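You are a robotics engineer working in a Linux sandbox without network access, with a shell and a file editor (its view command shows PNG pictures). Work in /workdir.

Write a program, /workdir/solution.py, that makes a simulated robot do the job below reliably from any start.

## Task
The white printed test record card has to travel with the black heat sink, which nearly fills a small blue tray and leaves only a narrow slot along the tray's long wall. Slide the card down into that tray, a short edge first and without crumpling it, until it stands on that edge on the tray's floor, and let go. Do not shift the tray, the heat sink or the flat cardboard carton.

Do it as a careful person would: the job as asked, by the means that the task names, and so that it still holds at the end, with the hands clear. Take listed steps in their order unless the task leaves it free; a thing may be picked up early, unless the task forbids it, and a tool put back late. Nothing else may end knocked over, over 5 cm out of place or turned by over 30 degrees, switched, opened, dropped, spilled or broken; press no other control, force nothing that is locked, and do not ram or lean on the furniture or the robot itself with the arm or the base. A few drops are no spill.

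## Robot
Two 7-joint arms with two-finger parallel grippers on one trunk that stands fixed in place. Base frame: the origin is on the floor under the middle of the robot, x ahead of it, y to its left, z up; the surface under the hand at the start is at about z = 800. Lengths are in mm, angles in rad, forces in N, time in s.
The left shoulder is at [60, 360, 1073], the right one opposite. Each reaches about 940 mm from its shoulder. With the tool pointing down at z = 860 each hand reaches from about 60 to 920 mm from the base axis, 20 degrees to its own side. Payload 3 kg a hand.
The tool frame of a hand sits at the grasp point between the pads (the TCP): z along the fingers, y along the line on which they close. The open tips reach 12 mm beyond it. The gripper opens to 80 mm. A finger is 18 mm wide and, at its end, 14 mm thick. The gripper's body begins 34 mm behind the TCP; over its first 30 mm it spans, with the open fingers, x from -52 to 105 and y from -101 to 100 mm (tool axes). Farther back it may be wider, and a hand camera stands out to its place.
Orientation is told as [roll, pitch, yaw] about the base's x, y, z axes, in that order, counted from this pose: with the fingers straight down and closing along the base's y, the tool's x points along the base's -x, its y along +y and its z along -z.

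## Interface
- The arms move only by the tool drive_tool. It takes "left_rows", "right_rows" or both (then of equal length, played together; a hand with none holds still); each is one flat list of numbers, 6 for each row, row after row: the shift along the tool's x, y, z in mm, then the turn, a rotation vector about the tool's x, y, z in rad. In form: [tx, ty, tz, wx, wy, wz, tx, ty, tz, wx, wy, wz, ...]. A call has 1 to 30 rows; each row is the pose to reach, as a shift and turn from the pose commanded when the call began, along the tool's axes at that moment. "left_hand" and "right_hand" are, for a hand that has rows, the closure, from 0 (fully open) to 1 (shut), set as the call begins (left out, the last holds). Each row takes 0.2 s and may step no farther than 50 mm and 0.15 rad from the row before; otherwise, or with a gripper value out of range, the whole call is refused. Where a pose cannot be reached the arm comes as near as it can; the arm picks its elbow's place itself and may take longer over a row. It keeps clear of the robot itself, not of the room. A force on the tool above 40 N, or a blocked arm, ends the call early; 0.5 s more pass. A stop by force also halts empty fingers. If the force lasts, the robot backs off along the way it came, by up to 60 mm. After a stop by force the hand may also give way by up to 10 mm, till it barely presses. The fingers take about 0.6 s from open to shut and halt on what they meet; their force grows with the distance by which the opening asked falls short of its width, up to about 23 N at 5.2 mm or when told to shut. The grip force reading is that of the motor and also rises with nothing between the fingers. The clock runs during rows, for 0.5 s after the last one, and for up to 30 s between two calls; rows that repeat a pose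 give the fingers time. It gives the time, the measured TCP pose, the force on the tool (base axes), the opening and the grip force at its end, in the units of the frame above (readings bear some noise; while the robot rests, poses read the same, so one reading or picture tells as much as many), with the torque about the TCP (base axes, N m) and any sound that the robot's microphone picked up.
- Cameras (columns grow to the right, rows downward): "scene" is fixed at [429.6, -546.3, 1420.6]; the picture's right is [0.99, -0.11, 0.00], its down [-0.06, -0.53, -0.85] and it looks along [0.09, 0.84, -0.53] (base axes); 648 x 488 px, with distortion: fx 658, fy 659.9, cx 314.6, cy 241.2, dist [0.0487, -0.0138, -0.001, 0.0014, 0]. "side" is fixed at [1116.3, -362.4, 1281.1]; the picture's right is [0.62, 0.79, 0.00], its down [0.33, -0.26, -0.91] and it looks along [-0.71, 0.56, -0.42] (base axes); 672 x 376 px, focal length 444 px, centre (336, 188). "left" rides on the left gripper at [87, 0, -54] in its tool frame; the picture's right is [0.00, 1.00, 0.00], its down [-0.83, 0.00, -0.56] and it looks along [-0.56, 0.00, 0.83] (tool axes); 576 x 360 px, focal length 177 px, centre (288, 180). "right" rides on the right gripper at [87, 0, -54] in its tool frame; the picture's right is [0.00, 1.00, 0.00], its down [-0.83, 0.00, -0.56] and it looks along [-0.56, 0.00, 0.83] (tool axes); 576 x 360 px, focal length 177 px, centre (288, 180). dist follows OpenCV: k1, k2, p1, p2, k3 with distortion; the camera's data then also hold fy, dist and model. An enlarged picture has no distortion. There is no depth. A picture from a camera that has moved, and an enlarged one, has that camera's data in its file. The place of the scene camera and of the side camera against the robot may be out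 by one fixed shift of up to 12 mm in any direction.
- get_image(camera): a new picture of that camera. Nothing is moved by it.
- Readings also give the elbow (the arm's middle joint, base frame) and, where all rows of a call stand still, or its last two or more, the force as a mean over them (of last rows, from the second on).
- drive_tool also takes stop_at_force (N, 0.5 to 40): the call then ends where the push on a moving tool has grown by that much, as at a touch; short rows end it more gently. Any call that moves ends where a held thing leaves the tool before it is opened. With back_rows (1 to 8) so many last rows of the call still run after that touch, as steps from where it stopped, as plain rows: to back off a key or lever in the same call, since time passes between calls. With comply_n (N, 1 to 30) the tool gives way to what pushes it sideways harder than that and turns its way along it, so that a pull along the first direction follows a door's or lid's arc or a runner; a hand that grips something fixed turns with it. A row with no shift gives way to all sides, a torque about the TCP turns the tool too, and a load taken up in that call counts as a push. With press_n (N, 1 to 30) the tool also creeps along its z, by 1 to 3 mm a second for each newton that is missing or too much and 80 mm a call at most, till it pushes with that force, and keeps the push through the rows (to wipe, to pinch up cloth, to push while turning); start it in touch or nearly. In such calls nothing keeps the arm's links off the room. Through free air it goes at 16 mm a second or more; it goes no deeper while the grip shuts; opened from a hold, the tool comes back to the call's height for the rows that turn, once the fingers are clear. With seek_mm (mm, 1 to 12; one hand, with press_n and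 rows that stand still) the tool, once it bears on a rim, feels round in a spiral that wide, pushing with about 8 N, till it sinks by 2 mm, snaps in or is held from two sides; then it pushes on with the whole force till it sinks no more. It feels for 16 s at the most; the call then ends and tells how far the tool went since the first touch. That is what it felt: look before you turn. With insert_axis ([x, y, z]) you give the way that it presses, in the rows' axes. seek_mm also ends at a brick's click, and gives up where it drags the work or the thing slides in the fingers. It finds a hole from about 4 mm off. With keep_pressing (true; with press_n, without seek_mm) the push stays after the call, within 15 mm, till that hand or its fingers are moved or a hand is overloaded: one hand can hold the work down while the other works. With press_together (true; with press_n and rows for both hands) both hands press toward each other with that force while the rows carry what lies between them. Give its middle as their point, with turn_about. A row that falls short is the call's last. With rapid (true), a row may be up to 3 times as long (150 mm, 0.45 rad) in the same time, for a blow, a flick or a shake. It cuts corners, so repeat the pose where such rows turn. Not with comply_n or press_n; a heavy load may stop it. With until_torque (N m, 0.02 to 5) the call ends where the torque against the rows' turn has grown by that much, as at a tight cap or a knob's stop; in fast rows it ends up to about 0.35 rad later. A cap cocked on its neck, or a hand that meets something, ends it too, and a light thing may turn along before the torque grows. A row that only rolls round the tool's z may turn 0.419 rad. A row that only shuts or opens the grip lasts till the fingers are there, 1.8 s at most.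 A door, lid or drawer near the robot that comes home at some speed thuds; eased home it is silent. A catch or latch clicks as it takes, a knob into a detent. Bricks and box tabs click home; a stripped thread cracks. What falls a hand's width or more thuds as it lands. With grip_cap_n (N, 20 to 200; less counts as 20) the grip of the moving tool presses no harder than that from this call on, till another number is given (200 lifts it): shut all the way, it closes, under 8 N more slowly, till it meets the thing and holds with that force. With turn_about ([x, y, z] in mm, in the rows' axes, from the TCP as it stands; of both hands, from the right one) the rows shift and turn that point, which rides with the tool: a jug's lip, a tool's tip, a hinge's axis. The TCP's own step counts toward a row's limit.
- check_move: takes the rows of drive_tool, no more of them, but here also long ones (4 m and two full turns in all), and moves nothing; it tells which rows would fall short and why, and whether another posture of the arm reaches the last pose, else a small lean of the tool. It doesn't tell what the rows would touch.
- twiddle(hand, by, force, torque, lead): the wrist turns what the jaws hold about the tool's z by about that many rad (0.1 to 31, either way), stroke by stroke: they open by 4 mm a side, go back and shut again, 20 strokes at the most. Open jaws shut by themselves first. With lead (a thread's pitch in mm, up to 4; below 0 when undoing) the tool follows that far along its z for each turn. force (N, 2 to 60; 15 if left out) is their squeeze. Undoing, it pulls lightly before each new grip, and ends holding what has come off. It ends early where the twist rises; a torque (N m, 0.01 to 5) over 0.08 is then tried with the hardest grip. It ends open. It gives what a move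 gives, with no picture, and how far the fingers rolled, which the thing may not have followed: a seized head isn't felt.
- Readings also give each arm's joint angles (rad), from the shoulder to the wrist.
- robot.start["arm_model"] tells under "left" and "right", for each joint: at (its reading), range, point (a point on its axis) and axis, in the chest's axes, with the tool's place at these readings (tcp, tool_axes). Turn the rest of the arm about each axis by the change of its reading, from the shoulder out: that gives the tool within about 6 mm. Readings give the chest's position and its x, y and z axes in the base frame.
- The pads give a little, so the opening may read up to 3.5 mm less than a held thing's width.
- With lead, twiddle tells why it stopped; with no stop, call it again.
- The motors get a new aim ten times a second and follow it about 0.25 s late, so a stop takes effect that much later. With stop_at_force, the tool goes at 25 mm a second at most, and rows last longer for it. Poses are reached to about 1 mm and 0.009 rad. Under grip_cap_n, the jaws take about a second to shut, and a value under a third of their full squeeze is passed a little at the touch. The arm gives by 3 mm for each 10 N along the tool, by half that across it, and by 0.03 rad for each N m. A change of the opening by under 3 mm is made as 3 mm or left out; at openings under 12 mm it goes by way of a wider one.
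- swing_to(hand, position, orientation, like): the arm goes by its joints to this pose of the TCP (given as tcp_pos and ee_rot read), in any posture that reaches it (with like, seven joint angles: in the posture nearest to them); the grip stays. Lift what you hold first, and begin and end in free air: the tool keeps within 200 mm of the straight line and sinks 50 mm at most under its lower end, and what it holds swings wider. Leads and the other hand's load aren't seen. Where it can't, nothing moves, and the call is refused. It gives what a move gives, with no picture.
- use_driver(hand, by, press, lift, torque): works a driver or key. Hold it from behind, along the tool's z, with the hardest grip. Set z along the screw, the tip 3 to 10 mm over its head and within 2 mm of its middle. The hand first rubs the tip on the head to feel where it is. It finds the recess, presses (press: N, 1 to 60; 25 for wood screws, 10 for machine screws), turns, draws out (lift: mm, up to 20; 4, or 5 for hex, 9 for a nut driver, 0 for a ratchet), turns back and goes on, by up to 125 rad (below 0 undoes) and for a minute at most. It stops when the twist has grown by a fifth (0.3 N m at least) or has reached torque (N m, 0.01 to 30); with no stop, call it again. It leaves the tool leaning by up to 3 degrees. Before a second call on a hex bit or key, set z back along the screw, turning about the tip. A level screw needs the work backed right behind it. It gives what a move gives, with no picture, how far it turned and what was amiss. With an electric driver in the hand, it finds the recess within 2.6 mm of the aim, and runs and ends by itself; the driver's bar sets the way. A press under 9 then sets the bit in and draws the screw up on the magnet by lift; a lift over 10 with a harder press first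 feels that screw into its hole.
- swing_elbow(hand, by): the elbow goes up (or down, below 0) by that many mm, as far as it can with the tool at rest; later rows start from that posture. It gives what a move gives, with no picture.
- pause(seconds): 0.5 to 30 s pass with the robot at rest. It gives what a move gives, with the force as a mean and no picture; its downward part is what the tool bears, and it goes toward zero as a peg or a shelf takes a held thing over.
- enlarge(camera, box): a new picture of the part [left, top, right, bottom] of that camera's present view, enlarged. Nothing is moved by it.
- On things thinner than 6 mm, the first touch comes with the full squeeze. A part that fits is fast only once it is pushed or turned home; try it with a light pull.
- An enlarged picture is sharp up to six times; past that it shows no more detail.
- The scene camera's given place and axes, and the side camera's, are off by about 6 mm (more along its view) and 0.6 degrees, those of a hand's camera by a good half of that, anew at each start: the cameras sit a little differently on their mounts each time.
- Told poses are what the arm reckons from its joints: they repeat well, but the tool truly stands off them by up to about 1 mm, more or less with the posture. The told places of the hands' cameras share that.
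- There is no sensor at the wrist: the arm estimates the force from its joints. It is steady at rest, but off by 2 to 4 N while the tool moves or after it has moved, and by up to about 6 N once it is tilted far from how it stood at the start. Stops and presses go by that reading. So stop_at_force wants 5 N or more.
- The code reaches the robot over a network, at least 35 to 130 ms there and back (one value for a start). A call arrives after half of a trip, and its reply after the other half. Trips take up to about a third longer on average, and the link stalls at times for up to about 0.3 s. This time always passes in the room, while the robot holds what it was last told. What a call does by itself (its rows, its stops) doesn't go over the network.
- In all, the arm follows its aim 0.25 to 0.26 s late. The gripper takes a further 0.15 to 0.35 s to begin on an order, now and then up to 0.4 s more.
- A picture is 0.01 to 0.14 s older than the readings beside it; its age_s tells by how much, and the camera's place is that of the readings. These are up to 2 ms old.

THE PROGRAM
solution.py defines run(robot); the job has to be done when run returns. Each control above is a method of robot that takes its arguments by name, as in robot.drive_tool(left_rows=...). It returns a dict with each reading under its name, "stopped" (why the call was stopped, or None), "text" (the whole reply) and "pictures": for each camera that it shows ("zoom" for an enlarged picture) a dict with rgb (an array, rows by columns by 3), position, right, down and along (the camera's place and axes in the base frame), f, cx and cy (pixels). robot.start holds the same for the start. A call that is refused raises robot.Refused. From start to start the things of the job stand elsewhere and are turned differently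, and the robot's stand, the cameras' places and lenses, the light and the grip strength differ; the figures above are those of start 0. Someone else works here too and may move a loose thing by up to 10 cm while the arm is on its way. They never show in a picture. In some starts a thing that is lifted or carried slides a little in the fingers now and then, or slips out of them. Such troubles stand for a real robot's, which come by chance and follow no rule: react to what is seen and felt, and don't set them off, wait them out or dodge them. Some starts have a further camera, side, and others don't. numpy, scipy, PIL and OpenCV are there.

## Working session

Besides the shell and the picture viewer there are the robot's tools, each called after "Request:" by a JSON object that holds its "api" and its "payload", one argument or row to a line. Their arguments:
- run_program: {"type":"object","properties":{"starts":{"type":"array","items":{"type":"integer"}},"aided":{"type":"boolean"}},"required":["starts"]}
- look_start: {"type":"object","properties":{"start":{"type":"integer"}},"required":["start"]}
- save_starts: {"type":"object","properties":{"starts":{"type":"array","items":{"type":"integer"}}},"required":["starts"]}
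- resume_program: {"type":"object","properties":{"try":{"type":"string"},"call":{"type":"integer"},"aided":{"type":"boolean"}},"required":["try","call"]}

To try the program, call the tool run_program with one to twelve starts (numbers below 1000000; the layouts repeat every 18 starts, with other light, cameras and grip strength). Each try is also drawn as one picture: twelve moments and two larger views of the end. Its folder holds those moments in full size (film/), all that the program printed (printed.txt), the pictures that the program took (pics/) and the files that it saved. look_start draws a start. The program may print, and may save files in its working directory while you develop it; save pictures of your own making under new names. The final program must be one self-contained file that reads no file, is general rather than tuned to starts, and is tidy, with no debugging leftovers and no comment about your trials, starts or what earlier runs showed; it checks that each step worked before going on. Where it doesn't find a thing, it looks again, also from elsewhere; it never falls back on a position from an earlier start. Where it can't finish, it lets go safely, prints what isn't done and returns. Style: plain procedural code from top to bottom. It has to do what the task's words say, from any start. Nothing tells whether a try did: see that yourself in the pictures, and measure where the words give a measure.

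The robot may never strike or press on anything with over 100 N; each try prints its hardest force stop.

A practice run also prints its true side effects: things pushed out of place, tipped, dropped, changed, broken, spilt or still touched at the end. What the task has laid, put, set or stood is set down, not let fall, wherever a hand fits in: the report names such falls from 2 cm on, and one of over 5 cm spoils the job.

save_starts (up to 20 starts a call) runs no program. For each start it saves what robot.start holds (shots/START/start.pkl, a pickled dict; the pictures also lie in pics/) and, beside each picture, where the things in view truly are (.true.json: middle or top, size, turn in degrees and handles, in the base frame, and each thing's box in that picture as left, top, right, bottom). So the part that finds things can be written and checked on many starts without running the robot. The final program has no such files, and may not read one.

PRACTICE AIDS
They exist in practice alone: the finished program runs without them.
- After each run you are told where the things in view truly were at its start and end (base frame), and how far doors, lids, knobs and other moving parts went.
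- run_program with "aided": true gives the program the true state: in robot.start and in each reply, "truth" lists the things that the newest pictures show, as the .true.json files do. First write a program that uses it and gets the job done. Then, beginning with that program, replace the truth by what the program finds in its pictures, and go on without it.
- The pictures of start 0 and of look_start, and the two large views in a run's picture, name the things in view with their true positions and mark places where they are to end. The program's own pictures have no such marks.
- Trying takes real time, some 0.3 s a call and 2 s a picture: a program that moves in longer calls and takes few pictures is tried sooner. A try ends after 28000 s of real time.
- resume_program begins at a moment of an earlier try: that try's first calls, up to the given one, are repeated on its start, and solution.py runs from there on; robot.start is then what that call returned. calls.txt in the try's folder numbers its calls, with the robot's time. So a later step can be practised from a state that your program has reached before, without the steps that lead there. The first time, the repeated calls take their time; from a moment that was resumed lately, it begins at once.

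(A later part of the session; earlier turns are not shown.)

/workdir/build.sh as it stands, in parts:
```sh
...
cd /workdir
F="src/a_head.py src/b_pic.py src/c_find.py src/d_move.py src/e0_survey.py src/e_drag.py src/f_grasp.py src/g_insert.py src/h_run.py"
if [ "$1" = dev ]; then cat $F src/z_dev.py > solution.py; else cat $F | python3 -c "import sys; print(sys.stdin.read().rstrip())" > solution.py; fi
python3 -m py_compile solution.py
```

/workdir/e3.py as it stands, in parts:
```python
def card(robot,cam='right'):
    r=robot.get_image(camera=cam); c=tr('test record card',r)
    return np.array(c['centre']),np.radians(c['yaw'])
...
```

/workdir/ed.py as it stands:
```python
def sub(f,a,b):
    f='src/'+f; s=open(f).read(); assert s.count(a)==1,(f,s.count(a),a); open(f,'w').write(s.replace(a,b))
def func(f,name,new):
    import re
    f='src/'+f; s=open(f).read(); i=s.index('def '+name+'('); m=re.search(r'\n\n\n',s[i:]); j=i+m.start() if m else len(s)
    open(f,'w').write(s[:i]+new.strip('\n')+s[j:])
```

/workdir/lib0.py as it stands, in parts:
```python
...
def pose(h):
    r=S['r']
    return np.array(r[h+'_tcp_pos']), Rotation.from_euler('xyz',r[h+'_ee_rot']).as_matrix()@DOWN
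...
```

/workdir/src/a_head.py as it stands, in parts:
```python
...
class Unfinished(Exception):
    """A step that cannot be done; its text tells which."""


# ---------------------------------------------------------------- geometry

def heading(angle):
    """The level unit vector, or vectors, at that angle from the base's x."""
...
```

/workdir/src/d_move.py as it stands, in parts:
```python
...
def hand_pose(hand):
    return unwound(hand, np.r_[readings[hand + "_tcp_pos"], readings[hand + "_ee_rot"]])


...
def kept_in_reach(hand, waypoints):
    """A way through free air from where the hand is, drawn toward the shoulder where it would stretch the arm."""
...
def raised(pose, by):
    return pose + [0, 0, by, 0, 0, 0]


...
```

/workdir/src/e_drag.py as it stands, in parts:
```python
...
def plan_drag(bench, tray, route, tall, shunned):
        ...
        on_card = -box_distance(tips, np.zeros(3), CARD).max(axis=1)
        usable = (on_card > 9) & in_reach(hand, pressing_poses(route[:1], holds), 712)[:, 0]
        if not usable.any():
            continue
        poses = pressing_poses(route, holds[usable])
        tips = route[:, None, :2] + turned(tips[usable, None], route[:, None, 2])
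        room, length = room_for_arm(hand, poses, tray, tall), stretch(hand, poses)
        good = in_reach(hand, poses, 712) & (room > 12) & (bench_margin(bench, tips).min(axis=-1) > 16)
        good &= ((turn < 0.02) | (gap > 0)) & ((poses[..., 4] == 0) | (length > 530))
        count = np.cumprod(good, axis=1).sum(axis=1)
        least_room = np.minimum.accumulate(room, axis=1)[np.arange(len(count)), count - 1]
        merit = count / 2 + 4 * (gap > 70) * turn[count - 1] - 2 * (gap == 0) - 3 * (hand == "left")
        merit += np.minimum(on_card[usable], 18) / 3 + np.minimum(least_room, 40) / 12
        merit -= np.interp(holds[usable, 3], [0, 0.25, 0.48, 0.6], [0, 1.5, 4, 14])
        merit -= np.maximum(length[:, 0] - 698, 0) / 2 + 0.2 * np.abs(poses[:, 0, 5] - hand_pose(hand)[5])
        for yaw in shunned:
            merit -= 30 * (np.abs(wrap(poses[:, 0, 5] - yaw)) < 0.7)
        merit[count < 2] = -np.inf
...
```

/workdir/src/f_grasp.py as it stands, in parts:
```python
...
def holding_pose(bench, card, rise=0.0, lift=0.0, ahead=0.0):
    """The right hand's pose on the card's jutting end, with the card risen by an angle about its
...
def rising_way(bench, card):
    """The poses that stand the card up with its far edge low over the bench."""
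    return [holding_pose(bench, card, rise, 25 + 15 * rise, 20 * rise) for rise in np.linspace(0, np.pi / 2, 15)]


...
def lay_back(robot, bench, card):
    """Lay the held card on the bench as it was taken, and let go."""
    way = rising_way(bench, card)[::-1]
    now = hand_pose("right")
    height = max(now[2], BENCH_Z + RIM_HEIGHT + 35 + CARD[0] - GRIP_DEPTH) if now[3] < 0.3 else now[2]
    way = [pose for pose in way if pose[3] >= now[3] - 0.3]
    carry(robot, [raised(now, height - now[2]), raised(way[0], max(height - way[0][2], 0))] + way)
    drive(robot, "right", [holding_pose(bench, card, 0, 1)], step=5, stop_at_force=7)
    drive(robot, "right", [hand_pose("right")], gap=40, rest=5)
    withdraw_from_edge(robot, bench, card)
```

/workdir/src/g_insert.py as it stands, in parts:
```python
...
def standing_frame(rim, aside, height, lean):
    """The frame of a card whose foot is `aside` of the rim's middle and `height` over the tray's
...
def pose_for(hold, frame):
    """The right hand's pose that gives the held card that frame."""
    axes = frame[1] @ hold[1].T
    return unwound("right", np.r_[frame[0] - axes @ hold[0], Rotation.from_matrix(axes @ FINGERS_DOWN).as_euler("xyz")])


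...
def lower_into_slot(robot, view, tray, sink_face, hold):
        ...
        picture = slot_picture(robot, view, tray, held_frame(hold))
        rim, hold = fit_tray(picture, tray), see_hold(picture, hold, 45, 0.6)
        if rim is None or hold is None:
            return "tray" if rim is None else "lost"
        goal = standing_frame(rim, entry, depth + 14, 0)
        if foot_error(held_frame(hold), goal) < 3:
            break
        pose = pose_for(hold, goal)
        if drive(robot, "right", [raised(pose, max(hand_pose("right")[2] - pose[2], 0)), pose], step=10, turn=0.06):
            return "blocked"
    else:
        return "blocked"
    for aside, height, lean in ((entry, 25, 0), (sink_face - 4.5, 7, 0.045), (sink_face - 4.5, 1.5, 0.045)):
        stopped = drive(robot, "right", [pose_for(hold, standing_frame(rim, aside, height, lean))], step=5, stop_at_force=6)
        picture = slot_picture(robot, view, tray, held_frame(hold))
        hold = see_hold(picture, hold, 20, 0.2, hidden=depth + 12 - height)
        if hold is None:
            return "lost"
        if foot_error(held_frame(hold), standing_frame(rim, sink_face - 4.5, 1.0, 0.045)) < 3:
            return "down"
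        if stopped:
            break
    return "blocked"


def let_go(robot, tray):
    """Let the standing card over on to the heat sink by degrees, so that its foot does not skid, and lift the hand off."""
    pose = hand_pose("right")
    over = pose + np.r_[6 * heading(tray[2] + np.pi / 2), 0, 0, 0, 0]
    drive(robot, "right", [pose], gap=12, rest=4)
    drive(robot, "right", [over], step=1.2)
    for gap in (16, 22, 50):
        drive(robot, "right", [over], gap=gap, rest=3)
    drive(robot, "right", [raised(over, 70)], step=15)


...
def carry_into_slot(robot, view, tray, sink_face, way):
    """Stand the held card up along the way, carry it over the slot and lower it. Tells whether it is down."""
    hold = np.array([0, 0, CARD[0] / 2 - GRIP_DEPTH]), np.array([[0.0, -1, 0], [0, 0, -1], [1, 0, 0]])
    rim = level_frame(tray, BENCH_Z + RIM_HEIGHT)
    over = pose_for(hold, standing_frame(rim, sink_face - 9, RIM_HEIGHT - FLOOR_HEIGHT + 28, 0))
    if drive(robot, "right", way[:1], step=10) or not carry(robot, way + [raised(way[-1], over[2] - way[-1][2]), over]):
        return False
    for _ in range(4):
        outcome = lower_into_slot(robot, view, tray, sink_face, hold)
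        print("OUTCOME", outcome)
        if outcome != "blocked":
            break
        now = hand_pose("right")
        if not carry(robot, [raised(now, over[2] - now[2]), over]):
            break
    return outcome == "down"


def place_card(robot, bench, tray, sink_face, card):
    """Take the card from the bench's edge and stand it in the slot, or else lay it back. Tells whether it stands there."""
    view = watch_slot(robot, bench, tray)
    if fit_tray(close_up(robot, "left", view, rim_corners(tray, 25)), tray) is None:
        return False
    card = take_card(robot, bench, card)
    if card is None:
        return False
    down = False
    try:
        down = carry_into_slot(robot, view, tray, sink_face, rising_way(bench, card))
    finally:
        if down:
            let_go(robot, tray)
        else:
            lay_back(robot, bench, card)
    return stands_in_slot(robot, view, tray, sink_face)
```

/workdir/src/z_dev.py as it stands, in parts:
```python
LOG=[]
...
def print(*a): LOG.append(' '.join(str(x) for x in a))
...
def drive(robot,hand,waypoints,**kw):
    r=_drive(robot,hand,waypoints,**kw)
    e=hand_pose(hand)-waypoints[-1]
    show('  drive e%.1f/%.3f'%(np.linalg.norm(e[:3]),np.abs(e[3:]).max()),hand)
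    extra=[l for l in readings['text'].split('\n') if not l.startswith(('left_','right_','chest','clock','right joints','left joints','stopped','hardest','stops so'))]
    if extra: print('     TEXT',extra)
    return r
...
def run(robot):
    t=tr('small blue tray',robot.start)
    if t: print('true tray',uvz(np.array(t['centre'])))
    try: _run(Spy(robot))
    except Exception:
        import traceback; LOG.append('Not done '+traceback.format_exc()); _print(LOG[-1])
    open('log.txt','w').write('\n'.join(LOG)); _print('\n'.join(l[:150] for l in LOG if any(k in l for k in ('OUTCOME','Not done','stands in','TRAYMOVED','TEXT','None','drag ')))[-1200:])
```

```bash
cd /workdir && sed -n 8,40p runs/010_start40/log.txt | cut -c1-330; echo; sed -n 30,75p runs/010_start15/log.txt | cut -c1-330
```

```text
  drive e2.6/0.004 l t=11.0 uvz -21.5 584.9 1131.7 [ 0.001 -0.004  0.002] F [-0.1, -0.1, 0.7] gap 79.9 q [-0.07, -0.69, -0.11, 2.54, -0.07, 1.28, -0.13] el 1370 
  drive e0.7/0.001 r t=13.8 uvz 653.6 476.9 1005.6 [ 0.    -0.105 -0.283] F [-2.0, -0.5, -1.0] gap 79.9 q [0.24, 0.78, 0.13, 1.11, -0.16, 1.18, 0.67] el 1242 
    [get_image right] true card uvz 709 508 800 yaw 172 tilt 0 z [800.0, 800.0]
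    lying card uv 702.8 506.0 yaw -7.6
    edge v 361.6 ang -44.78 
    clutter 15 0 [(685, 742), (700, 742), (685, 756), (700, 756), (615, 1053), (692, 1131), (784, 1053), (700, 1138)]
    drag right 78.0 [0.   0.   2.62 0.48] 20 22 tall 0
  drive e1.9/0.003 r t=22.4 uvz 704.1 507.2 846.5 [-2.000e-03  4.830e-01  2.484e+00] F [-0.9, 1.3, 0.0] gap 79.9 q [0.2, 1.11, 0.24, 1.0, -0.8, 0.89, -1.74] el 1142 
    [get_image right] true card uvz 709 508 800 yaw 172 tilt 0 z [800.0, 800.0]
    lying card uv 710.3 507.1 yaw -7.5
  drive e1.8/0.002 r t=23.6 uvz 703.7 505.0 821.6 [-2.000e-03  4.820e-01  2.484e+00] F [-0.3, 0.8, 0.8] gap 79.9 q [0.2, 1.15, 0.22, 0.99, -0.8, 0.87, -1.72] el 1130 
  drive e12.3/0.002 r t=25.2 uvz 704.0 506.3 815.3 [0.    0.482 2.485] F [0.0, 1.0, 1.0] gap 79.9 q [0.21, 1.17, 0.22, 0.97, -0.8, 0.87, -1.73] el 1123 stopped in row 4 (right hand): the force on the tool changed by as much as was asked; the commanded pose now lies on the row's line, as far along as the tool got
    [get_image right] true card uvz 709 510 800 yaw 172 tilt 0 z [800.0, 800.0]
    lying card uv 712.4 508.3 yaw -7.5
  drive e0.8/0.002 r t=26.8 uvz 704.3 506.6 814.8 [-2.000e-03  4.820e-01  2.485e+00] F [1.8, 0.9, 15.9] gap 79.9 q [0.21, 1.17, 0.22, 0.96, -0.8, 0.87, -1.73] el 1121 
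  drive e12.9/0.375 r t=31.6 uvz 617.1 426.5 815.2 [0.    0.478 3.032] F [-0.8, 0.3, 0.8] gap 79.9 q [0.08, 0.78, 0.24, 1.74, -1.08, 0.35, -1.85] el 1243 stopped in row 22 (right hand): the force on the tool passed its limit at 40 N (the readings are from after the stop); the commanded pose is now the measured one
  drive e0.9/0.002 r t=32.8 uvz 617.2 425.8 849.5 [-2.000e-03  4.780e-01  3.033e+00] F [0.0, 0.7, -1.2] gap 79.9 q [0.04, 0.7, 0.28, 1.78, -1.02, 0.39, -1.91] el 1263 
  drive e0.3/0.002 r t=41.4 uvz 656.8 480.7 1005.7 [ 0.002 -0.103 -0.279] F [0.0, 0.5, -0.9] gap 79.9 q [0.29, 0.8, 0.05, 1.06, -0.1, 1.2, 0.63] el 1235 
    [get_image right] true card uvz 619 433 800 yaw -157 tilt 0 z [800.0, 800.0]
    lying card uv 614.2 430.2 yaw 23.2
    edge v 361.5 ang -44.74 
    clutter 12 0 [(685, 742), (700, 742), (685, 756), (700, 756), (601, 1053), (629, 1053)]
    drag right 78.0 [18.    0.   -0.79  0.  ] 9 10 tall 0
  drive e1.0/0.008 r t=44.4 uvz 621.5 447.2 843.5 [-0.002 -0.008 -0.384] F [-1.3, 0.2, 0.4] gap 79.9 q [0.3, 0.85, 0.04, 1.38, -0.05, 0.91, 0.74] el 1220 
    [get_image right] true card uvz 619 433 800 yaw -157 tilt 0 z [800.0, 800.0]
    lying card uv 615.4 431.4 yaw 23.2
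  drive e0.5/0.002 r t=45.5 uvz 620.5 447.0 820.5 [ 0.002  0.    -0.383] F [-1.0, 0.7, 1.0] gap 79.9 q [0.29, 0.89, 0.05, 1.37, -0.05, 0.88, 0.74] el 1208 
  drive e12.0/0.003 r t=46.9 uvz 620.3 447.1 812.7 [ 0.     0.    -0.384] F [-0.1, 1.0, -0.3] gap 79.9 q [0.3, 0.9, 0.05, 1.37, -0.05, 0.87, 0.74] el 1204 stopped in row 4 (right hand): the force on the tool changed by as much as was asked; the commanded pose now lies on the row's line, as far along as the tool got
    [get_image right] true card uvz 619 433 800 yaw -157 tilt 0 z [800.0, 800.0]
    lying card uv 615.7 431.2 yaw 23.1
  drive e1.8/0.006 r t=48.4 uvz 621.7 448.4 812.3 [ 0.    -0.005 -0.375] F [-3.7, 1.5, 16.1] gap 79.9 q [0.3, 0.91, 0.04, 1.36, -0.05, 0.87, 0.73] el 1202 
  drive e2.5/0.002 r t=51.5 uvz 616.7 417.5 812.3 [ 0.002 -0.002  0.003] F [3.2, 4.1, 16.8] gap 79.9 q [0.22, 0.82, 0.12, 1.53, -0.12, 0.79, 0.38] el 1229 
  drive e12.5/0.013 r t=52.7 uvz 616.0 413.0 835.7 [0.002 0.011 0.005] F [0.7, -0.6, -1.8] gap 79.9 q [0.21, 0.77, 0.12, 1.56, -0.11, 0.84, 0.37] el 1243 

    drag right 62.0 [18.    0.   -0.79  0.  ] 3 3 tall 0
  drive e0.7/0.005 r t=30.9 uvz 529.6 420.2 843.3 [0.002 0.005 0.011] F [-1.8, -0.6, 0.8] gap 61.9 q [0.02, 0.74, 0.47, 1.69, -0.43, 0.82, 0.67] el 1257 
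    [get_image right] true card uvz 523 402 800 yaw 45 tilt 0 z [800.0, 800.0]
    lying card uv 526.9 408.2 yaw 45.7
  drive e0.4/0.005 r t=32.0 uvz 529.6 420.6 820.4 [-0.003 -0.005  0.013] F [-2.1, -0.4, -1.0] gap 61.9 q [0.04, 0.78, 0.45, 1.69, -0.45, 0.78, 0.69] el 1247 
  drive e11.2/0.003 r t=33.3 uvz 530.0 420.7 811.9 [-0.002 -0.003  0.013] F [-2.5, 0.7, 1.4] gap 61.9 q [0.04, 0.79, 0.44, 1.68, -0.46, 0.77, 0.69] el 1242 stopped in row 4 (right hand): the force on the tool changed by as much as was asked; the commanded pose now lies on the row's line, as far along as the tool got
    [get_image right] true card uvz 523 403 800 yaw 45 tilt 0 z [800.0, 800.0]
    lying card uv 526.1 412.3 yaw 45.5
  drive e1.6/0.003 r t=34.7 uvz 530.6 421.9 811.6 [-0.002 -0.003  0.013] F [-4.1, -1.7, 15.5] gap 61.9 q [0.05, 0.8, 0.44, 1.67, -0.45, 0.77, 0.69] el 1241 
  drive e3.2/0.005 r t=35.7 uvz 529.8 414.2 811.7 [ 0.002 -0.005  0.009] F [3.3, 2.9, 16.1] gap 61.2 q [0.04, 0.78, 0.44, 1.71, -0.45, 0.75, 0.69] el 1247 
  drive e11.0/0.010 r t=36.8 uvz 529.5 409.0 837.0 [0.006 0.005 0.003] F [-2.9, -1.0, 0.0] gap 61.9 q [0.01, 0.72, 0.46, 1.74, -0.42, 0.79, 0.67] el 1262 
  drive e1.7/0.005 r t=39.8 uvz 524.0 394.1 989.7 [ 0.     0.082 -0.785] F [-2.5, -0.5, -1.5] gap 79.9 q [0.0, 0.43, 0.47, 1.74, -0.13, 1.04, 1.29] el 1329 
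    [get_image right] true card uvz 523 392 800 yaw 45 tilt 0 z [800.0, 800.0]
    lying card uv 529.7 393.0 yaw 45.5
    edge v 365.6 ang -44.69 
  drive e0.5/0.004 l t=44.8 uvz 25.8 593.9 1096.3 [ 0.002 -0.8   -1.569] F [-1.3, -0.6, -0.2] gap 79.9 q [0.74, -0.78, -1.04, 2.49, 0.14, 1.22, -1.73] el 1326 
    [get_image left] true card uvz 523 392 800 yaw 45 tilt 0 z [800.0, 800.0]
    [enlarge left] true card uvz 523 392 800 yaw 45 tilt 0 z [800.0, 800.0]
    tray 168.3 481.2 911.8 yaw -45.10
  drive e0.3/0.005 r t=48.6 uvz 530.9 282.1 890.2 [ 1.574 -0.005 -0.778] F [-2.8, -1.4, -0.6] gap 40.1 q [-0.61, 0.52, 0.68, 2.49, 2.33, 1.18, -1.63] el 1314 
    [get_image right] true card uvz 523 392 800 yaw 45 tilt 0 z [800.0, 800.0]
    lying card uv 529.4 400.9 yaw 45.2
  drive e0.9/0.003 r t=50.0 uvz 530.4 285.3 799.4 [ 1.568 -0.002 -0.777] F [-3.4, -3.0, -0.6] gap 40.1 q [-0.53, 0.82, 0.55, 2.35, 2.24, 1.22, -1.77] el 1236 
  drive e1.2/0.007 r t=52.8 uvz 529.8 341.2 801.2 [ 1.569  0.007 -0.776] F [-1.8, -2.3, -1.0] gap 40.1 q [-0.44, 0.88, 0.58, 2.21, 2.31, 1.15, -1.75] el 1222 
  drive e0.4/0.003 r t=54.6 uvz 529.8 341.2 799.7 [ 1.573 -0.003 -0.777] F [-2.8, -0.6, -2.0] gap 0.0 q [-0.44, 0.88, 0.58, 2.2, 2.31, 1.16, -1.76] el 1220 
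  drive e0.4/0.007 r t=55.7 uvz 529.8 340.8 824.7 [ 1.564  0.    -0.786] F [-2.2, 0.7, -2.2] gap 0.0 q [-0.46, 0.81, 0.61, 2.25, 2.35, 1.13, -1.74] el 1243 
  drive e363.3/0.015 r t=61.4 uvz 528.4 501.3 1064.5 [ 0.01   0.002 -0.771] F [-0.9, 0.0, -0.5] gap 0.0 q [0.72, 0.74, -0.43, 1.04, 0.3, 1.4, 1.12] el 1255 stopped in row 21 (right hand): the held thing left the tool; the commanded pose is now the measured one
  drive e0.8/0.006 r t=66.4 uvz 529.3 341.3 824.7 [ 1.565 -0.004 -0.78 ] F [-2.3, -0.7, -2.6] gap 0.0 q [0.07, 0.66, 0.13, 2.29, 2.51, 1.36, -1.52] el 1273 
  drive e0.6/0.003 r t=67.9 uvz 530.0 341.2 801.6 [ 1.574  0.    -0.778] F [-3.3, -1.1, 0.3] gap 0.0 q [0.07, 0.73, 0.12, 2.25, 2.5, 1.4, -1.54] el 1253 
  drive e0.1/0.000 r t=70.1 uvz 529.9 341.1 801.5 [ 1.574  0.    -0.778] F [-3.1, -1.1, 0.2] gap 40.1 q [0.07, 0.73, 0.12, 2.25, 2.5, 1.4, -1.54] el 1253 
  drive e1.8/0.007 r t=73.1 uvz 531.5 324.6 1012.8 [ 0.771  0.007 -0.777] F [-2.2, 0.0, -1.2] gap 40.1 q [0.18, 0.05, 0.25, 2.32, 1.41, 0.25, -0.1] el 1385 
    [enlarge left] true card uvz 561 579 800 yaw -135 tilt 180 z [800.0, 800.0]
    tray 168.1 481.1 911.8 yaw -45.13
  drive e0.1/0.001 l t=77.0 uvz 180.9 482.6 1050.9 [ 0.     0.082 -0.78 ] F [-0.4, -0.4, -0.9] gap 79.9 q [0.51, -0.28, -0.14, 2.41, -0.08, 1.08, -0.37] el 1399 
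    [get_image left] true card uvz 561 579 800 yaw -135 tilt 180 z [800.0, 800.0]
    [enlarge left] true card uvz 561 579 800 yaw -135 tilt 180 z [800.0, 800.0]
    tray 168.6 482.7 906.9 yaw -45.08
    sink 7.277243609301496
  drive e0.4/0.002 l t=79.5 uvz -20.9 587.0 1129.8 [-0.002  0.002  0.002] F [0.3, -1.1, 0.6] gap 79.9 q [0.15, -0.7, -0.29, 2.54, -0.19, 1.29, -0.02] el 1365 
  drive e1.3/0.006 r t=81.6 uvz 525.2 392.4 989.7 [ 0.     0.077 -0.785] F [-2.4, -0.1, -0.3] gap 79.9 q [0.36, 0.39, 0.06, 1.75, 0.06, 1.03, 1.16] el 1334 
    [get_image right] true card uvz 561 579 800 yaw -135 tilt 180 z [800.0, 800.0]
    lying card uv 567.3 580.4 yaw 46.0
    edge v 365.8 ang -44.69 
    clutter 6 0 [(509, 664), (502, 671), (523, 664), (516, 671), (537, 664), (530, 671)]
    drag right 62.0 [-18.     0.     2.36   0.25] 14 19 tall 0
  drive e1.9/0.004 r t=91.6 uvz 569.3 566.9 843.8 [-0.004  0.246  3.157] F [-0.8, -0.2, 0.1] gap 61.9 q [0.23, 1.15, 0.44, 0.96, -0.63, 0.91, -2.43] el 1133 
```

View /workdir/runs/010_start15/film.png

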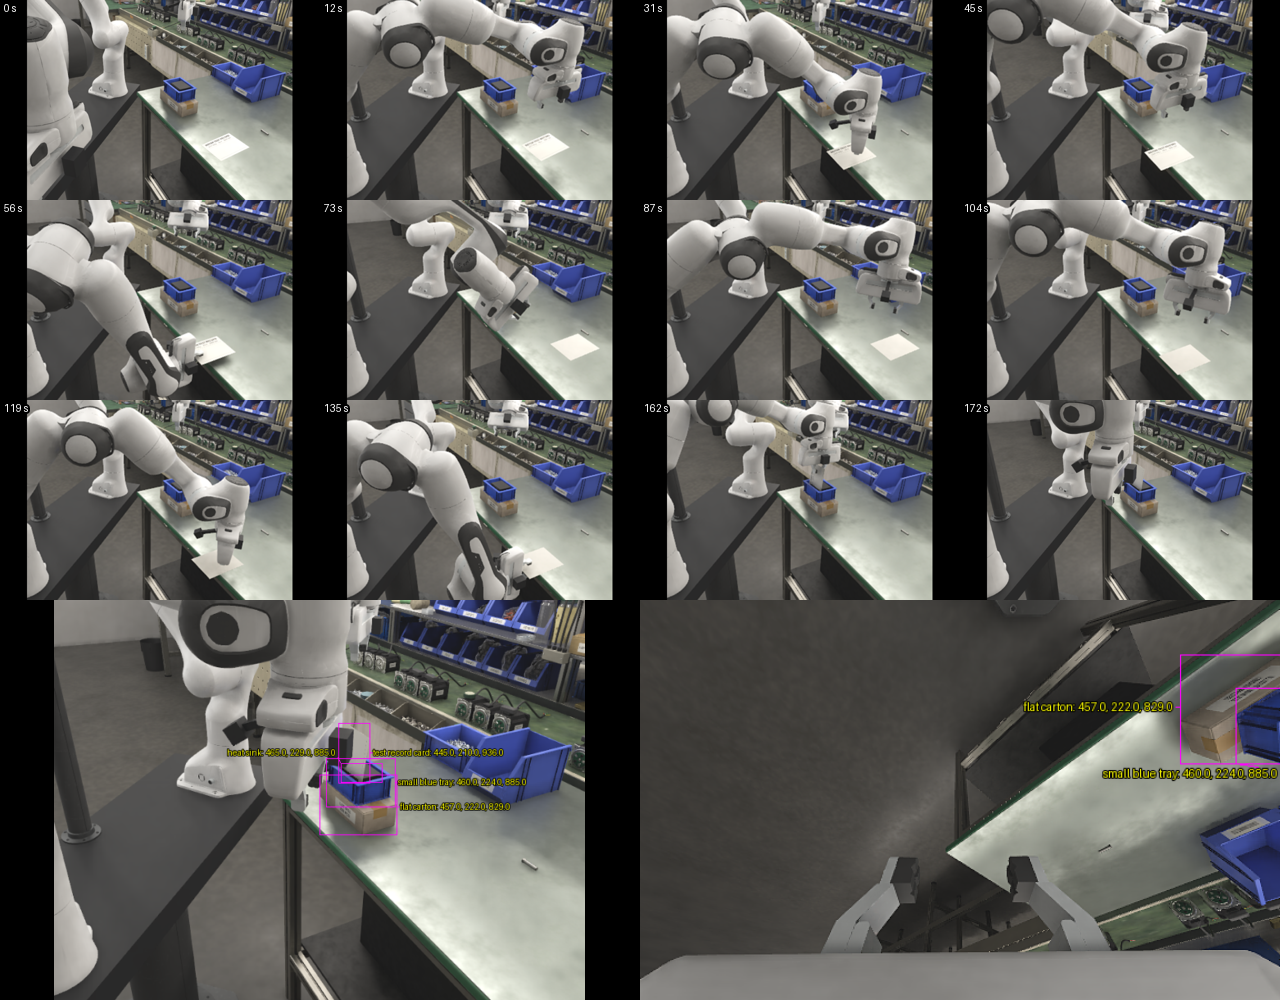

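```bash
cd /workdir && python3 - <<'EOF'
from ed import *
sub('e_drag.py','''        good &= ((turn < 0.02) | (gap > 0)) & ((poses[..., 4] == 0) | (length > 530))
''','''        good &= (turn < 0.02) | ((gap > 0) & (poses[..., 4] < 0.3))
        good &= (poses[..., 4] == 0) | (length > 590)
''')
sub('a_head.py','''    """A step that cannot be done; its text tells which."""
''','''    """A step that cannot be done; its text tells which."""


class Dropped(Exception):
    """The card has slipped out of the fingers."""
''')
func('f_grasp.py','carry','''
def carry(robot, waypoints, **options):
    """Move the held card. Tells whether it got there without a stop."""
    stopped = drive(robot, "right", waypoints, **options)
    if stopped and "left the tool" in stopped:
        raise Dropped
    return not stopped


def carry_far(robot, waypoints):
    return carry(robot, kept_in_reach("right", waypoints), step=25)
''')
sub('f_grasp.py','''    carry(robot, [raised(now, height''','''    carry_far(robot, [raised(now, height''')
sub('f_grasp.py','''    drive(robot, "right", [holding_pose(bench, card, 0, 1)], step=5, stop_at_force=7)''','''    carry(robot, [holding_pose(bench, card, 0, 1)], step=5, stop_at_force=7)''')
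sub('g_insert.py','''        if drive(robot, "right", [raised(pose, max(hand_pose("right")[2] - pose[2], 0)), pose], step=10, turn=0.06):''','''        if not carry(robot, [raised(pose, max(hand_pose("right")[2] - pose[2], 0)), pose], step=10, turn=0.06):''')
sub('g_insert.py','''        stopped = drive(robot, "right", [pose_for(hold, standing_frame(rim, aside, height, lean))], step=5, stop_at_force=6)''','''        free = carry(robot, [pose_for(hold, standing_frame(rim, aside, height, lean))], step=5, stop_at_force=6)''')
sub('g_insert.py','''        if stopped:
            break''','''        if not free:
            break''')
sub('g_insert.py','''    if drive(robot, "right", way[:1], step=10) or not carry(robot, way + [raised(way[-1], over[2] - way[-1][2]), over]):''','''    way = way + [raised(way[-1], over[2] - way[-1][2]), over]
    if not carry(robot, way[:1], step=10) or not carry_far(robot, way):''')
sub('g_insert.py','if not carry(robot, [raised(now, over[2] - now[2]), over]):','if not carry_far(robot, [raised(now, over[2] - now[2]), over]):')
sub('g_insert.py','''    down = False
    try:
        down = carry_into_slot(robot, view, tray, sink_face, rising_way(bench, card))
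    finally:
        if down:
            let_go(robot, tray)
        else:
            lay_back(robot, bench, card)
''','''    try:
        if carry_into_slot(robot, view, tray, sink_face, rising_way(bench, card)):
            let_go(robot, tray)
        else:
            lay_back(robot, bench, card)
    except Dropped:
        print("The card has slipped out of the fingers.")
        drive(robot, "right", [raised(hand_pose("right"), 55)], step=15)
''')
sub('g_insert.py','[raised(over, 70)]','[raised(over, 55)]')
sub('z_dev.py',"'TEXT','None','drag ')","'TEXT','None','slipped','limit','left the tool','blocked')")
sub('z_dev.py','l[:150] for l in LOG','l[:70]+l[175:260] for l in LOG')
EOF
./build.sh dev; grep -A3 -B3 "lying card" runs/010_start7/log.txt | cut -c1-120 | head -20;  timeout 570 python3 t7.py 4 7 10 12 13 16 17
```

```text
  drive e1.6/0.003 l t=8.3 uvz -21.8 586.0 1128.8 [-0.003 -0.003  0.003] F [0.3, -0.6, 0.3] gap 80.1 q [-0.1, -0.68, -0.
  drive e1.9/0.002 r t=11.2 uvz 517.7 553.8 1009.1 [ 0.002 -0.127 -0.11 ] F [-1.5, 1.7, -1.8] gap 80.1 q [0.47, 0.88, 0.
    [get_image right] true card uvz 569 586 800 yaw -167 tilt 0 z [800.0, 800.0]
    lying card uv 572.2 586.3 yaw 13.0
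    edge v 365.7 ang -45.32 
    clutter 11 0 [(678, 678), (671, 685), (692, 678), (685, 685), (707, 678), (700, 685), (714, 685), (410, 1060), (417,
    drag right 0.0 [-35.   -18.     2.62   0.25] 15 23 tall 0
  drive e1.1/0.005 r t=20.6 uvz 572.8 550.1 843.6 [0.005 0.254 2.841] F [-1.7, 0.7, -1.4] gap 0.0 q [0.26, 1.09, 0.36, 1
    [get_image right] true card uvz 569 586 800 yaw -167 tilt 0 z [800.0, 800.0]
    lying card uv 567.1 585.8 yaw 13.0
  drive e0.5/0.005 r t=21.7 uvz 573.3 548.9 822.2 [-0.005  0.25   2.845] F [-2.1, 0.4, -1.9] gap 0.0 q [0.26, 1.13, 0.36
  drive e12.2/0.005 r t=23.1 uvz 573.6 550.1 814.4 [-0.005  0.25   2.845] F [-1.6, 0.6, -2.8] gap 0.0 q [0.26, 1.15, 0.3
    [get_image right] true card uvz 569 587 800 yaw -167 tilt 0 z [800.0, 800.0]
    lying card uv 567.3 585.4 yaw 12.9
  drive e0.9/0.003 r t=24.5 uvz 573.4 549.9 813.9 [0.    0.253 2.846] F [-5.3, -1.9, 15.9] gap 0.0 q [0.26, 1.15, 0.35, 
  drive e4.5/0.009 r t=27.9 uvz 564.0 395.0 814.0 [-0.009  0.259  2.846] F [4.7, 7.0, 17.4] gap 0.0 q [0.07, 0.69, 0.32,
  drive e13.5/0.014 r t=29.0 uvz 564.0 389.1 836.9 [0.005 0.248 2.847] F [-1.3, -0.8, -3.5] gap 0.0 q [0.04, 0.63, 0.35,
  drive e1.4/0.005 r t=37.4 uvz 560.2 428.4 989.6 [ 0.002  0.084 -0.796] F [-1.0, 0.1, -1.2] gap 79.8 q [0.36, 0.54, 0.0
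    [get_image right] true card uvz 561 428 800 yaw -167 tilt 0 z [800.0, 800.0]
    lying card uv 563.1 425.7 yaw 12.7
4 tray 350 553 13 (709, 508, ['r62/0.00:11', 'r78/0.00:13', 'r62/0.00:2'])
     (759, 595, ['r0/0.48:10', 'r62/0.00:10', 'r78/0.00:13', 'r62/0.00:2']) R 929 L 1015
7 tray 334 482 10 (569, 586, ['r62/0.25:10', 'r78/0.00:14', 'r62/0.00:2'])
     (655, 636, ['r62/0.48:10', 'r62/0.00:12', 'r78/0.00:7', 'r62/0.00:2']) R 920 L 930
     (619, 672, ['r0/0.48:12', 'r62/0.00:13', 'r78/0.00:7', 'r62/0.00:2']) R 940 L 911
10 tray 209 533 13 (492, 625, ['l78/0.00:27', 'r62/0.00:4'])
12 tray 240 533 13 (540, 597, ['l78/0.25:19', 'r62/0.00:2'])
13 tray 350 533 9 (561, 526, ['r62/0.00:18', 'r62/0.00:2'])
16 tray 399 570 13 (737, 555, ['r62/0.48:10', 'r78/0.00:16', 'r62/0.00:3', 'r62/0.00:2'])
     (737, 555, ['r62/0.48:10', 'r78/0.00:16', 'r62/0.00:3', 'r62/0.00:2']) R 884 L 983
     (837, 555, ['r0/0.60:14', 'r78/0.25:19', 'r62/0.00:3', 'r62/0.00:2']) R 938 L 1080
     (824, 605, ['FAIL']) R 972 L 1080
     (787, 641, ['FAIL']) R 983 L 1056
     (737, 655, ['FAIL']) R 972 L 1014
     (687, 641, ['r0/0.60:11', 'r78/0.25:20', 'r62/0.00:3', 'r62/0.00:2']) R 937 L 962
     (824, 505, ['r0/0.48:15', 'r78/0.00:16', 'r62/0.00:3', 'r62/0.00:2']) R 889 L 1056
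17 tray 327 482 13 (726, 521, ['r62/0.25:10', 'r78/0.00:11', 'r62/0.00:2'])
     (813, 571, ['r0/0.60:11', 'r62/0.25:10', 'r78/0.00:9', 'r62/0.00:2']) R 937 L 1060
     (776, 608, ['FAIL']) R 949 L 1035
     (726, 621, ['r0/0.60:11', 'r62/0.00:8', 'r78/0.00:10', 'r62/0.00:2']) R 936 L 992
```

Request:
{"api": "run_program", "payload": {
  "starts": [15,33,51,69,40,100,101,102,103,104,105,106],
  "aided": true
}}

```text
start 15: the program ran to its end; ended at 90 s after 55 calls; force stops 0; side effects: none; picture: runs/011_start15/film.png
truly, at the start (base frame, mm): test record card middle [700.0, -22.0, 800.0], turned 50.0 degrees; small box top [460.0, 224.0, 862.0], turned -45.0 degrees; heat sink middle [465.0, 229.0, 885.0], turned -45.0 degrees; small blue tray middle [460.0, 224.0, 885.0], turned -45.0 degrees; flat carton middle [457.0, 222.0, 829.0], turned -45.0 degrees
truly, at the end (base frame, mm): test record card middle [444.0, 209.0, 936.0], turned -135.0 degrees; heat sink middle [465.0, 229.0, 885.0], turned -45.0 degrees; small blue tray middle [460.0, 224.0, 885.0], turned -45.0 degrees; flat carton middle [457.0, 222.0, 829.0], turned -45.0 degrees
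OUTCOME down
The card stands in the slot.

start 33: the program ran to its end; ended at 88 s after 53 calls; force stops 0; side effects: none; picture: runs/011_start33/film.png
truly, at the start (base frame, mm): test record card middle [700.0, -23.0, 800.0], turned 50.0 degrees; small box top [460.0, 223.0, 862.0], turned -45.0 degrees; heat sink middle [465.0, 229.0, 885.0], turned -45.0 degrees; small blue tray middle [460.0, 223.0, 885.0], turned -45.0 degrees; flat carton middle [457.0, 221.0, 829.0], turned -45.0 degrees
truly, at the end (base frame, mm): test record card middle [443.0, 210.0, 936.0], turned -135.0 degrees; heat sink middle [465.0, 229.0, 885.0], turned -45.0 degrees; small blue tray middle [460.0, 223.0, 885.0], turned -45.0 degrees; flat carton middle [457.0, 221.0, 829.0], turned -45.0 degrees
OUTCOME down
The card stands in the slot.

start 51: the program ran to its end; ended at 88 s after 55 calls; force stops 0; side effects: none; picture: runs/011_start51/film.png
truly, at the start (base frame, mm): test record card middle [700.0, -23.0, 800.0], turned 50.0 degrees; small box top [460.0, 223.0, 862.0], turned -45.0 degrees; heat sink middle [465.0, 229.0, 885.0], turned -45.0 degrees; small blue tray middle [460.0, 223.0, 885.0], turned -45.0 degrees; flat carton middle [457.0, 221.0, 829.0], turned -45.0 degrees
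truly, at the end (base frame, mm): test record card middle [445.0, 208.0, 936.0], turned -135.0 degrees; heat sink middle [465.0, 229.0, 885.0], turned -45.0 degrees; small blue tray middle [460.0, 223.0, 885.0], turned -45.0 degrees; flat carton middle [457.0, 221.0, 829.0], turned -45.0 degrees
OUTCOME down
The card stands in the slot.

start 69: the program ran to its end; ended at 79 s after 45 calls; force stops 0; side effects: none; picture: runs/011_start69/film.png
truly, at the start (base frame, mm): test record card middle [700.0, -23.0, 800.0], turned 50.0 degrees; small box top [460.0, 223.0, 862.0], turned -45.0 degrees; heat sink middle [465.0, 229.0, 885.0], turned -45.0 degrees; small blue tray middle [460.0, 223.0, 885.0], turned -45.0 degrees; flat carton middle [457.0, 221.0, 829.0], turned -45.0 degrees
truly, at the end (base frame, mm): test record card middle [444.0, 209.0, 936.0], turned -135.0 degrees; heat sink middle [465.0, 229.0, 885.0], turned -45.0 degrees; small blue tray middle [460.0, 223.0, 885.0], turned -45.0 degrees; flat carton middle [457.0, 221.0, 829.0], turned -45.0 degrees
OUTCOME down
The card stands in the slot.

start 40: the program ran to its end; ended at 99 s after 55 calls; force stops 0; side effects: none; picture: runs/011_start40/film.png
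truly, at the start (base frame, mm): test record card middle [861.0, -142.0, 800.0], turned 172.0 degrees; small box top [639.0, 145.0, 862.0], turned -45.0 degrees; heat sink middle [644.0, 150.0, 885.0], turned -45.0 degrees; small blue tray middle [639.0, 145.0, 885.0], turned -45.0 degrees; flat carton middle [637.0, 142.0, 829.0], turned -45.0 degrees
truly, at the end (base frame, mm): test record card middle [625.0, 130.0, 936.0], turned 45.0 degrees; small box top [639.0, 145.0, 862.0], turned -45.0 degrees; heat sink middle [644.0, 150.0, 885.0], turned -45.0 degrees
OUTCOME down
The card stands in the slot.

start 100: the program ran to its end; ended at 120 s after 59 calls; force stops 0; side effects: none; picture: runs/011_start100/film.png
truly, at the start (base frame, mm): test record card middle [791.0, 94.0, 800.0], turned 129.0 degrees; heat sink middle [530.0, 234.0, 885.0], turned -45.0 degrees; small blue tray middle [525.0, 229.0, 885.0], turned -45.0 degrees; flat carton middle [523.0, 227.0, 829.0], turned -45.0 degrees
truly, at the end (base frame, mm): test record card middle [510.0, 215.0, 936.0], turned -135.0 degrees; small box top [525.0, 229.0, 862.0], turned -45.0 degrees; heat sink middle [530.0, 234.0, 885.0], turned -45.0 degrees; small blue tray middle [525.0, 229.0, 885.0], turned -45.0 degrees; flat carton middle [523.0, 227.0, 829.0], turned -45.0 degrees
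OUTCOME down
The card stands in the slot.

start 101: the program ran to its end; ended at 105 s after 56 calls; force stops 1, the hardest at 40 N; side effects: none; picture: runs/011_start101/film.png
truly, at the start (base frame, mm): test record card middle [805.0, -185.0, 800.0], turned 137.0 degrees; small box top [526.0, 157.0, 862.0], turned -45.0 degrees; heat sink middle [531.0, 162.0, 885.0], turned -45.0 degrees; small blue tray middle [526.0, 157.0, 885.0], turned -45.0 degrees; flat carton middle [524.0, 155.0, 829.0], turned -45.0 degrees
truly, at the end (base frame, mm): test record card middle [510.0, 144.0, 936.0], turned 45.0 degrees; small box top [526.0, 157.0, 862.0], turned -45.0 degrees; heat sink middle [531.0, 162.0, 885.0], turned -45.0 degrees; small blue tray middle [526.0, 157.0, 885.0], turned -45.0 degrees; flat carton middle [524.0, 155.0, 829.0], turned -45.0 degrees
  drive e30.0/0.016 r t=30.9 uvz 621.1 452.1 812.4 [ 1.000e-03 -4.000e in row 17 (right hand): the force on the tool passed its limit at 40 N (the readings
OUTCOME down
The card stands in the slot.

start 102: the program ran to its end; ended at 108 s after 58 calls; force stops 0; side effects: none; picture: runs/011_start102/film.png
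truly, at the start (base frame, mm): test record card middle [805.0, 40.0, 800.0], turned 66.0 degrees; small box top [547.0, 207.0, 862.0], turned -45.0 degrees; heat sink middle [552.0, 212.0, 885.0], turned -45.0 degrees; small blue tray middle [547.0, 207.0, 885.0], turned -45.0 degrees; flat carton middle [544.0, 205.0, 829.0], turned -45.0 degrees
truly, at the end (base frame, mm): test record card middle [531.0, 192.0, 936.0], turned -135.0 degrees; small box top [547.0, 207.0, 862.0], turned -45.0 degrees; heat sink middle [552.0, 212.0, 885.0], turned -45.0 degrees; small blue tray middle [547.0, 207.0, 885.0], turned -45.0 degrees; flat carton middle [544.0, 205.0, 829.0], turned -45.0 degrees
OUTCOME down
The card stands in the slot.

start 103: the program ran to its end; ended at 110 s after 57 calls; force stops 0; side effects: none; picture: runs/011_start103/film.png
truly, at the start (base frame, mm): test record card middle [769.0, -25.0, 800.0], turned -166.0 degrees; small box top [625.0, 130.0, 862.0], turned -45.0 degrees; heat sink middle [630.0, 135.0, 885.0], turned -45.0 degrees; small blue tray middle [625.0, 130.0, 885.0], turned -45.0 degrees; flat carton middle [623.0, 128.0, 829.0], turned -45.0 degrees
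truly, at the end (base frame, mm): test record card middle [609.0, 117.0, 936.0], turned 45.0 degrees; small box top [625.0, 130.0, 862.0], turned -45.0 degrees; heat sink middle [630.0, 135.0, 885.0], turned -45.0 degrees
OUTCOME down
The card stands in the slot.

start 104: the program ran to its end; ended at 136 s after 69 calls; force stops 0; side effects: none; picture: runs/011_start104/film.png
truly, at the start (base frame, mm): test record card middle [684.0, 257.0, 800.0], turned 103.0 degrees; small box top [494.0, 190.0, 862.0], turned -45.0 degrees; heat sink middle [499.0, 195.0, 885.0], turned -45.0 degrees; small blue tray middle [494.0, 190.0, 885.0], turned -45.0 degrees; flat carton middle [491.0, 187.0, 829.0], turned -45.0 degrees; blue screw tray middle [686.0, 615.0, 831.0], turned -45.0 degrees; parts bin middle [813.0, 467.0, 863.0], turned -45.0 degrees; steel pin middle [880.0, 81.0, 804.0], turned -45.0 degrees
truly, at the end (base frame, mm): test record card middle [481.0, 174.0, 935.0], turned -134.0 degrees; small box top [494.0, 190.0, 862.0], turned -45.0 degrees; heat sink middle [499.0, 195.0, 885.0], turned -45.0 degrees; small blue tray middle [494.0, 190.0, 885.0], turned -45.0 degrees; flat carton middle [491.0, 187.0, 829.0], turned -45.0 degrees
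OUTCOME down
The card stands in the slot.

start 105: the program ran to its end; ended at 78 s after 45 calls; force stops 0; side effects: none; picture: runs/011_start105/film.png
truly, at the start (base frame, mm): test record card middle [700.0, -23.0, 800.0], turned 50.0 degrees; small box top [460.0, 223.0, 862.0], turned -45.0 degrees; heat sink middle [465.0, 229.0, 885.0], turned -45.0 degrees; small blue tray middle [460.0, 223.0, 885.0], turned -45.0 degrees; flat carton middle [457.0, 221.0, 829.0], turned -45.0 degrees
truly, at the end (base frame, mm): test record card middle [446.0, 208.0, 936.0], turned -134.0 degrees; heat sink middle [465.0, 229.0, 885.0], turned -45.0 degrees; small blue tray middle [460.0, 223.0, 885.0], turned -45.0 degrees; flat carton middle [457.0, 221.0, 829.0], turned -45.0 degrees
OUTCOME down
The card stands in the slot.

start 106: the program ran to its end; ended at 138 s after 68 calls; force stops 0; side effects: none; picture: runs/011_start106/film.png
truly, at the start (base frame, mm): test record card middle [914.0, -129.0, 800.0], turned -45.0 degrees; small box top [686.0, 121.0, 862.0], turned -45.0 degrees; heat sink middle [691.0, 126.0, 885.0], turned -45.0 degrees; small blue tray middle [686.0, 121.0, 885.0], turned -45.0 degrees; flat carton middle [684.0, 118.0, 829.0], turned -45.0 degrees
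truly, at the end (base frame, mm): test record card middle [672.0, 106.0, 936.0], turned 45.0 degrees; small box top [686.0, 121.0, 862.0], turned -45.0 degrees
OUTCOME down
The card stands in the slot.
```

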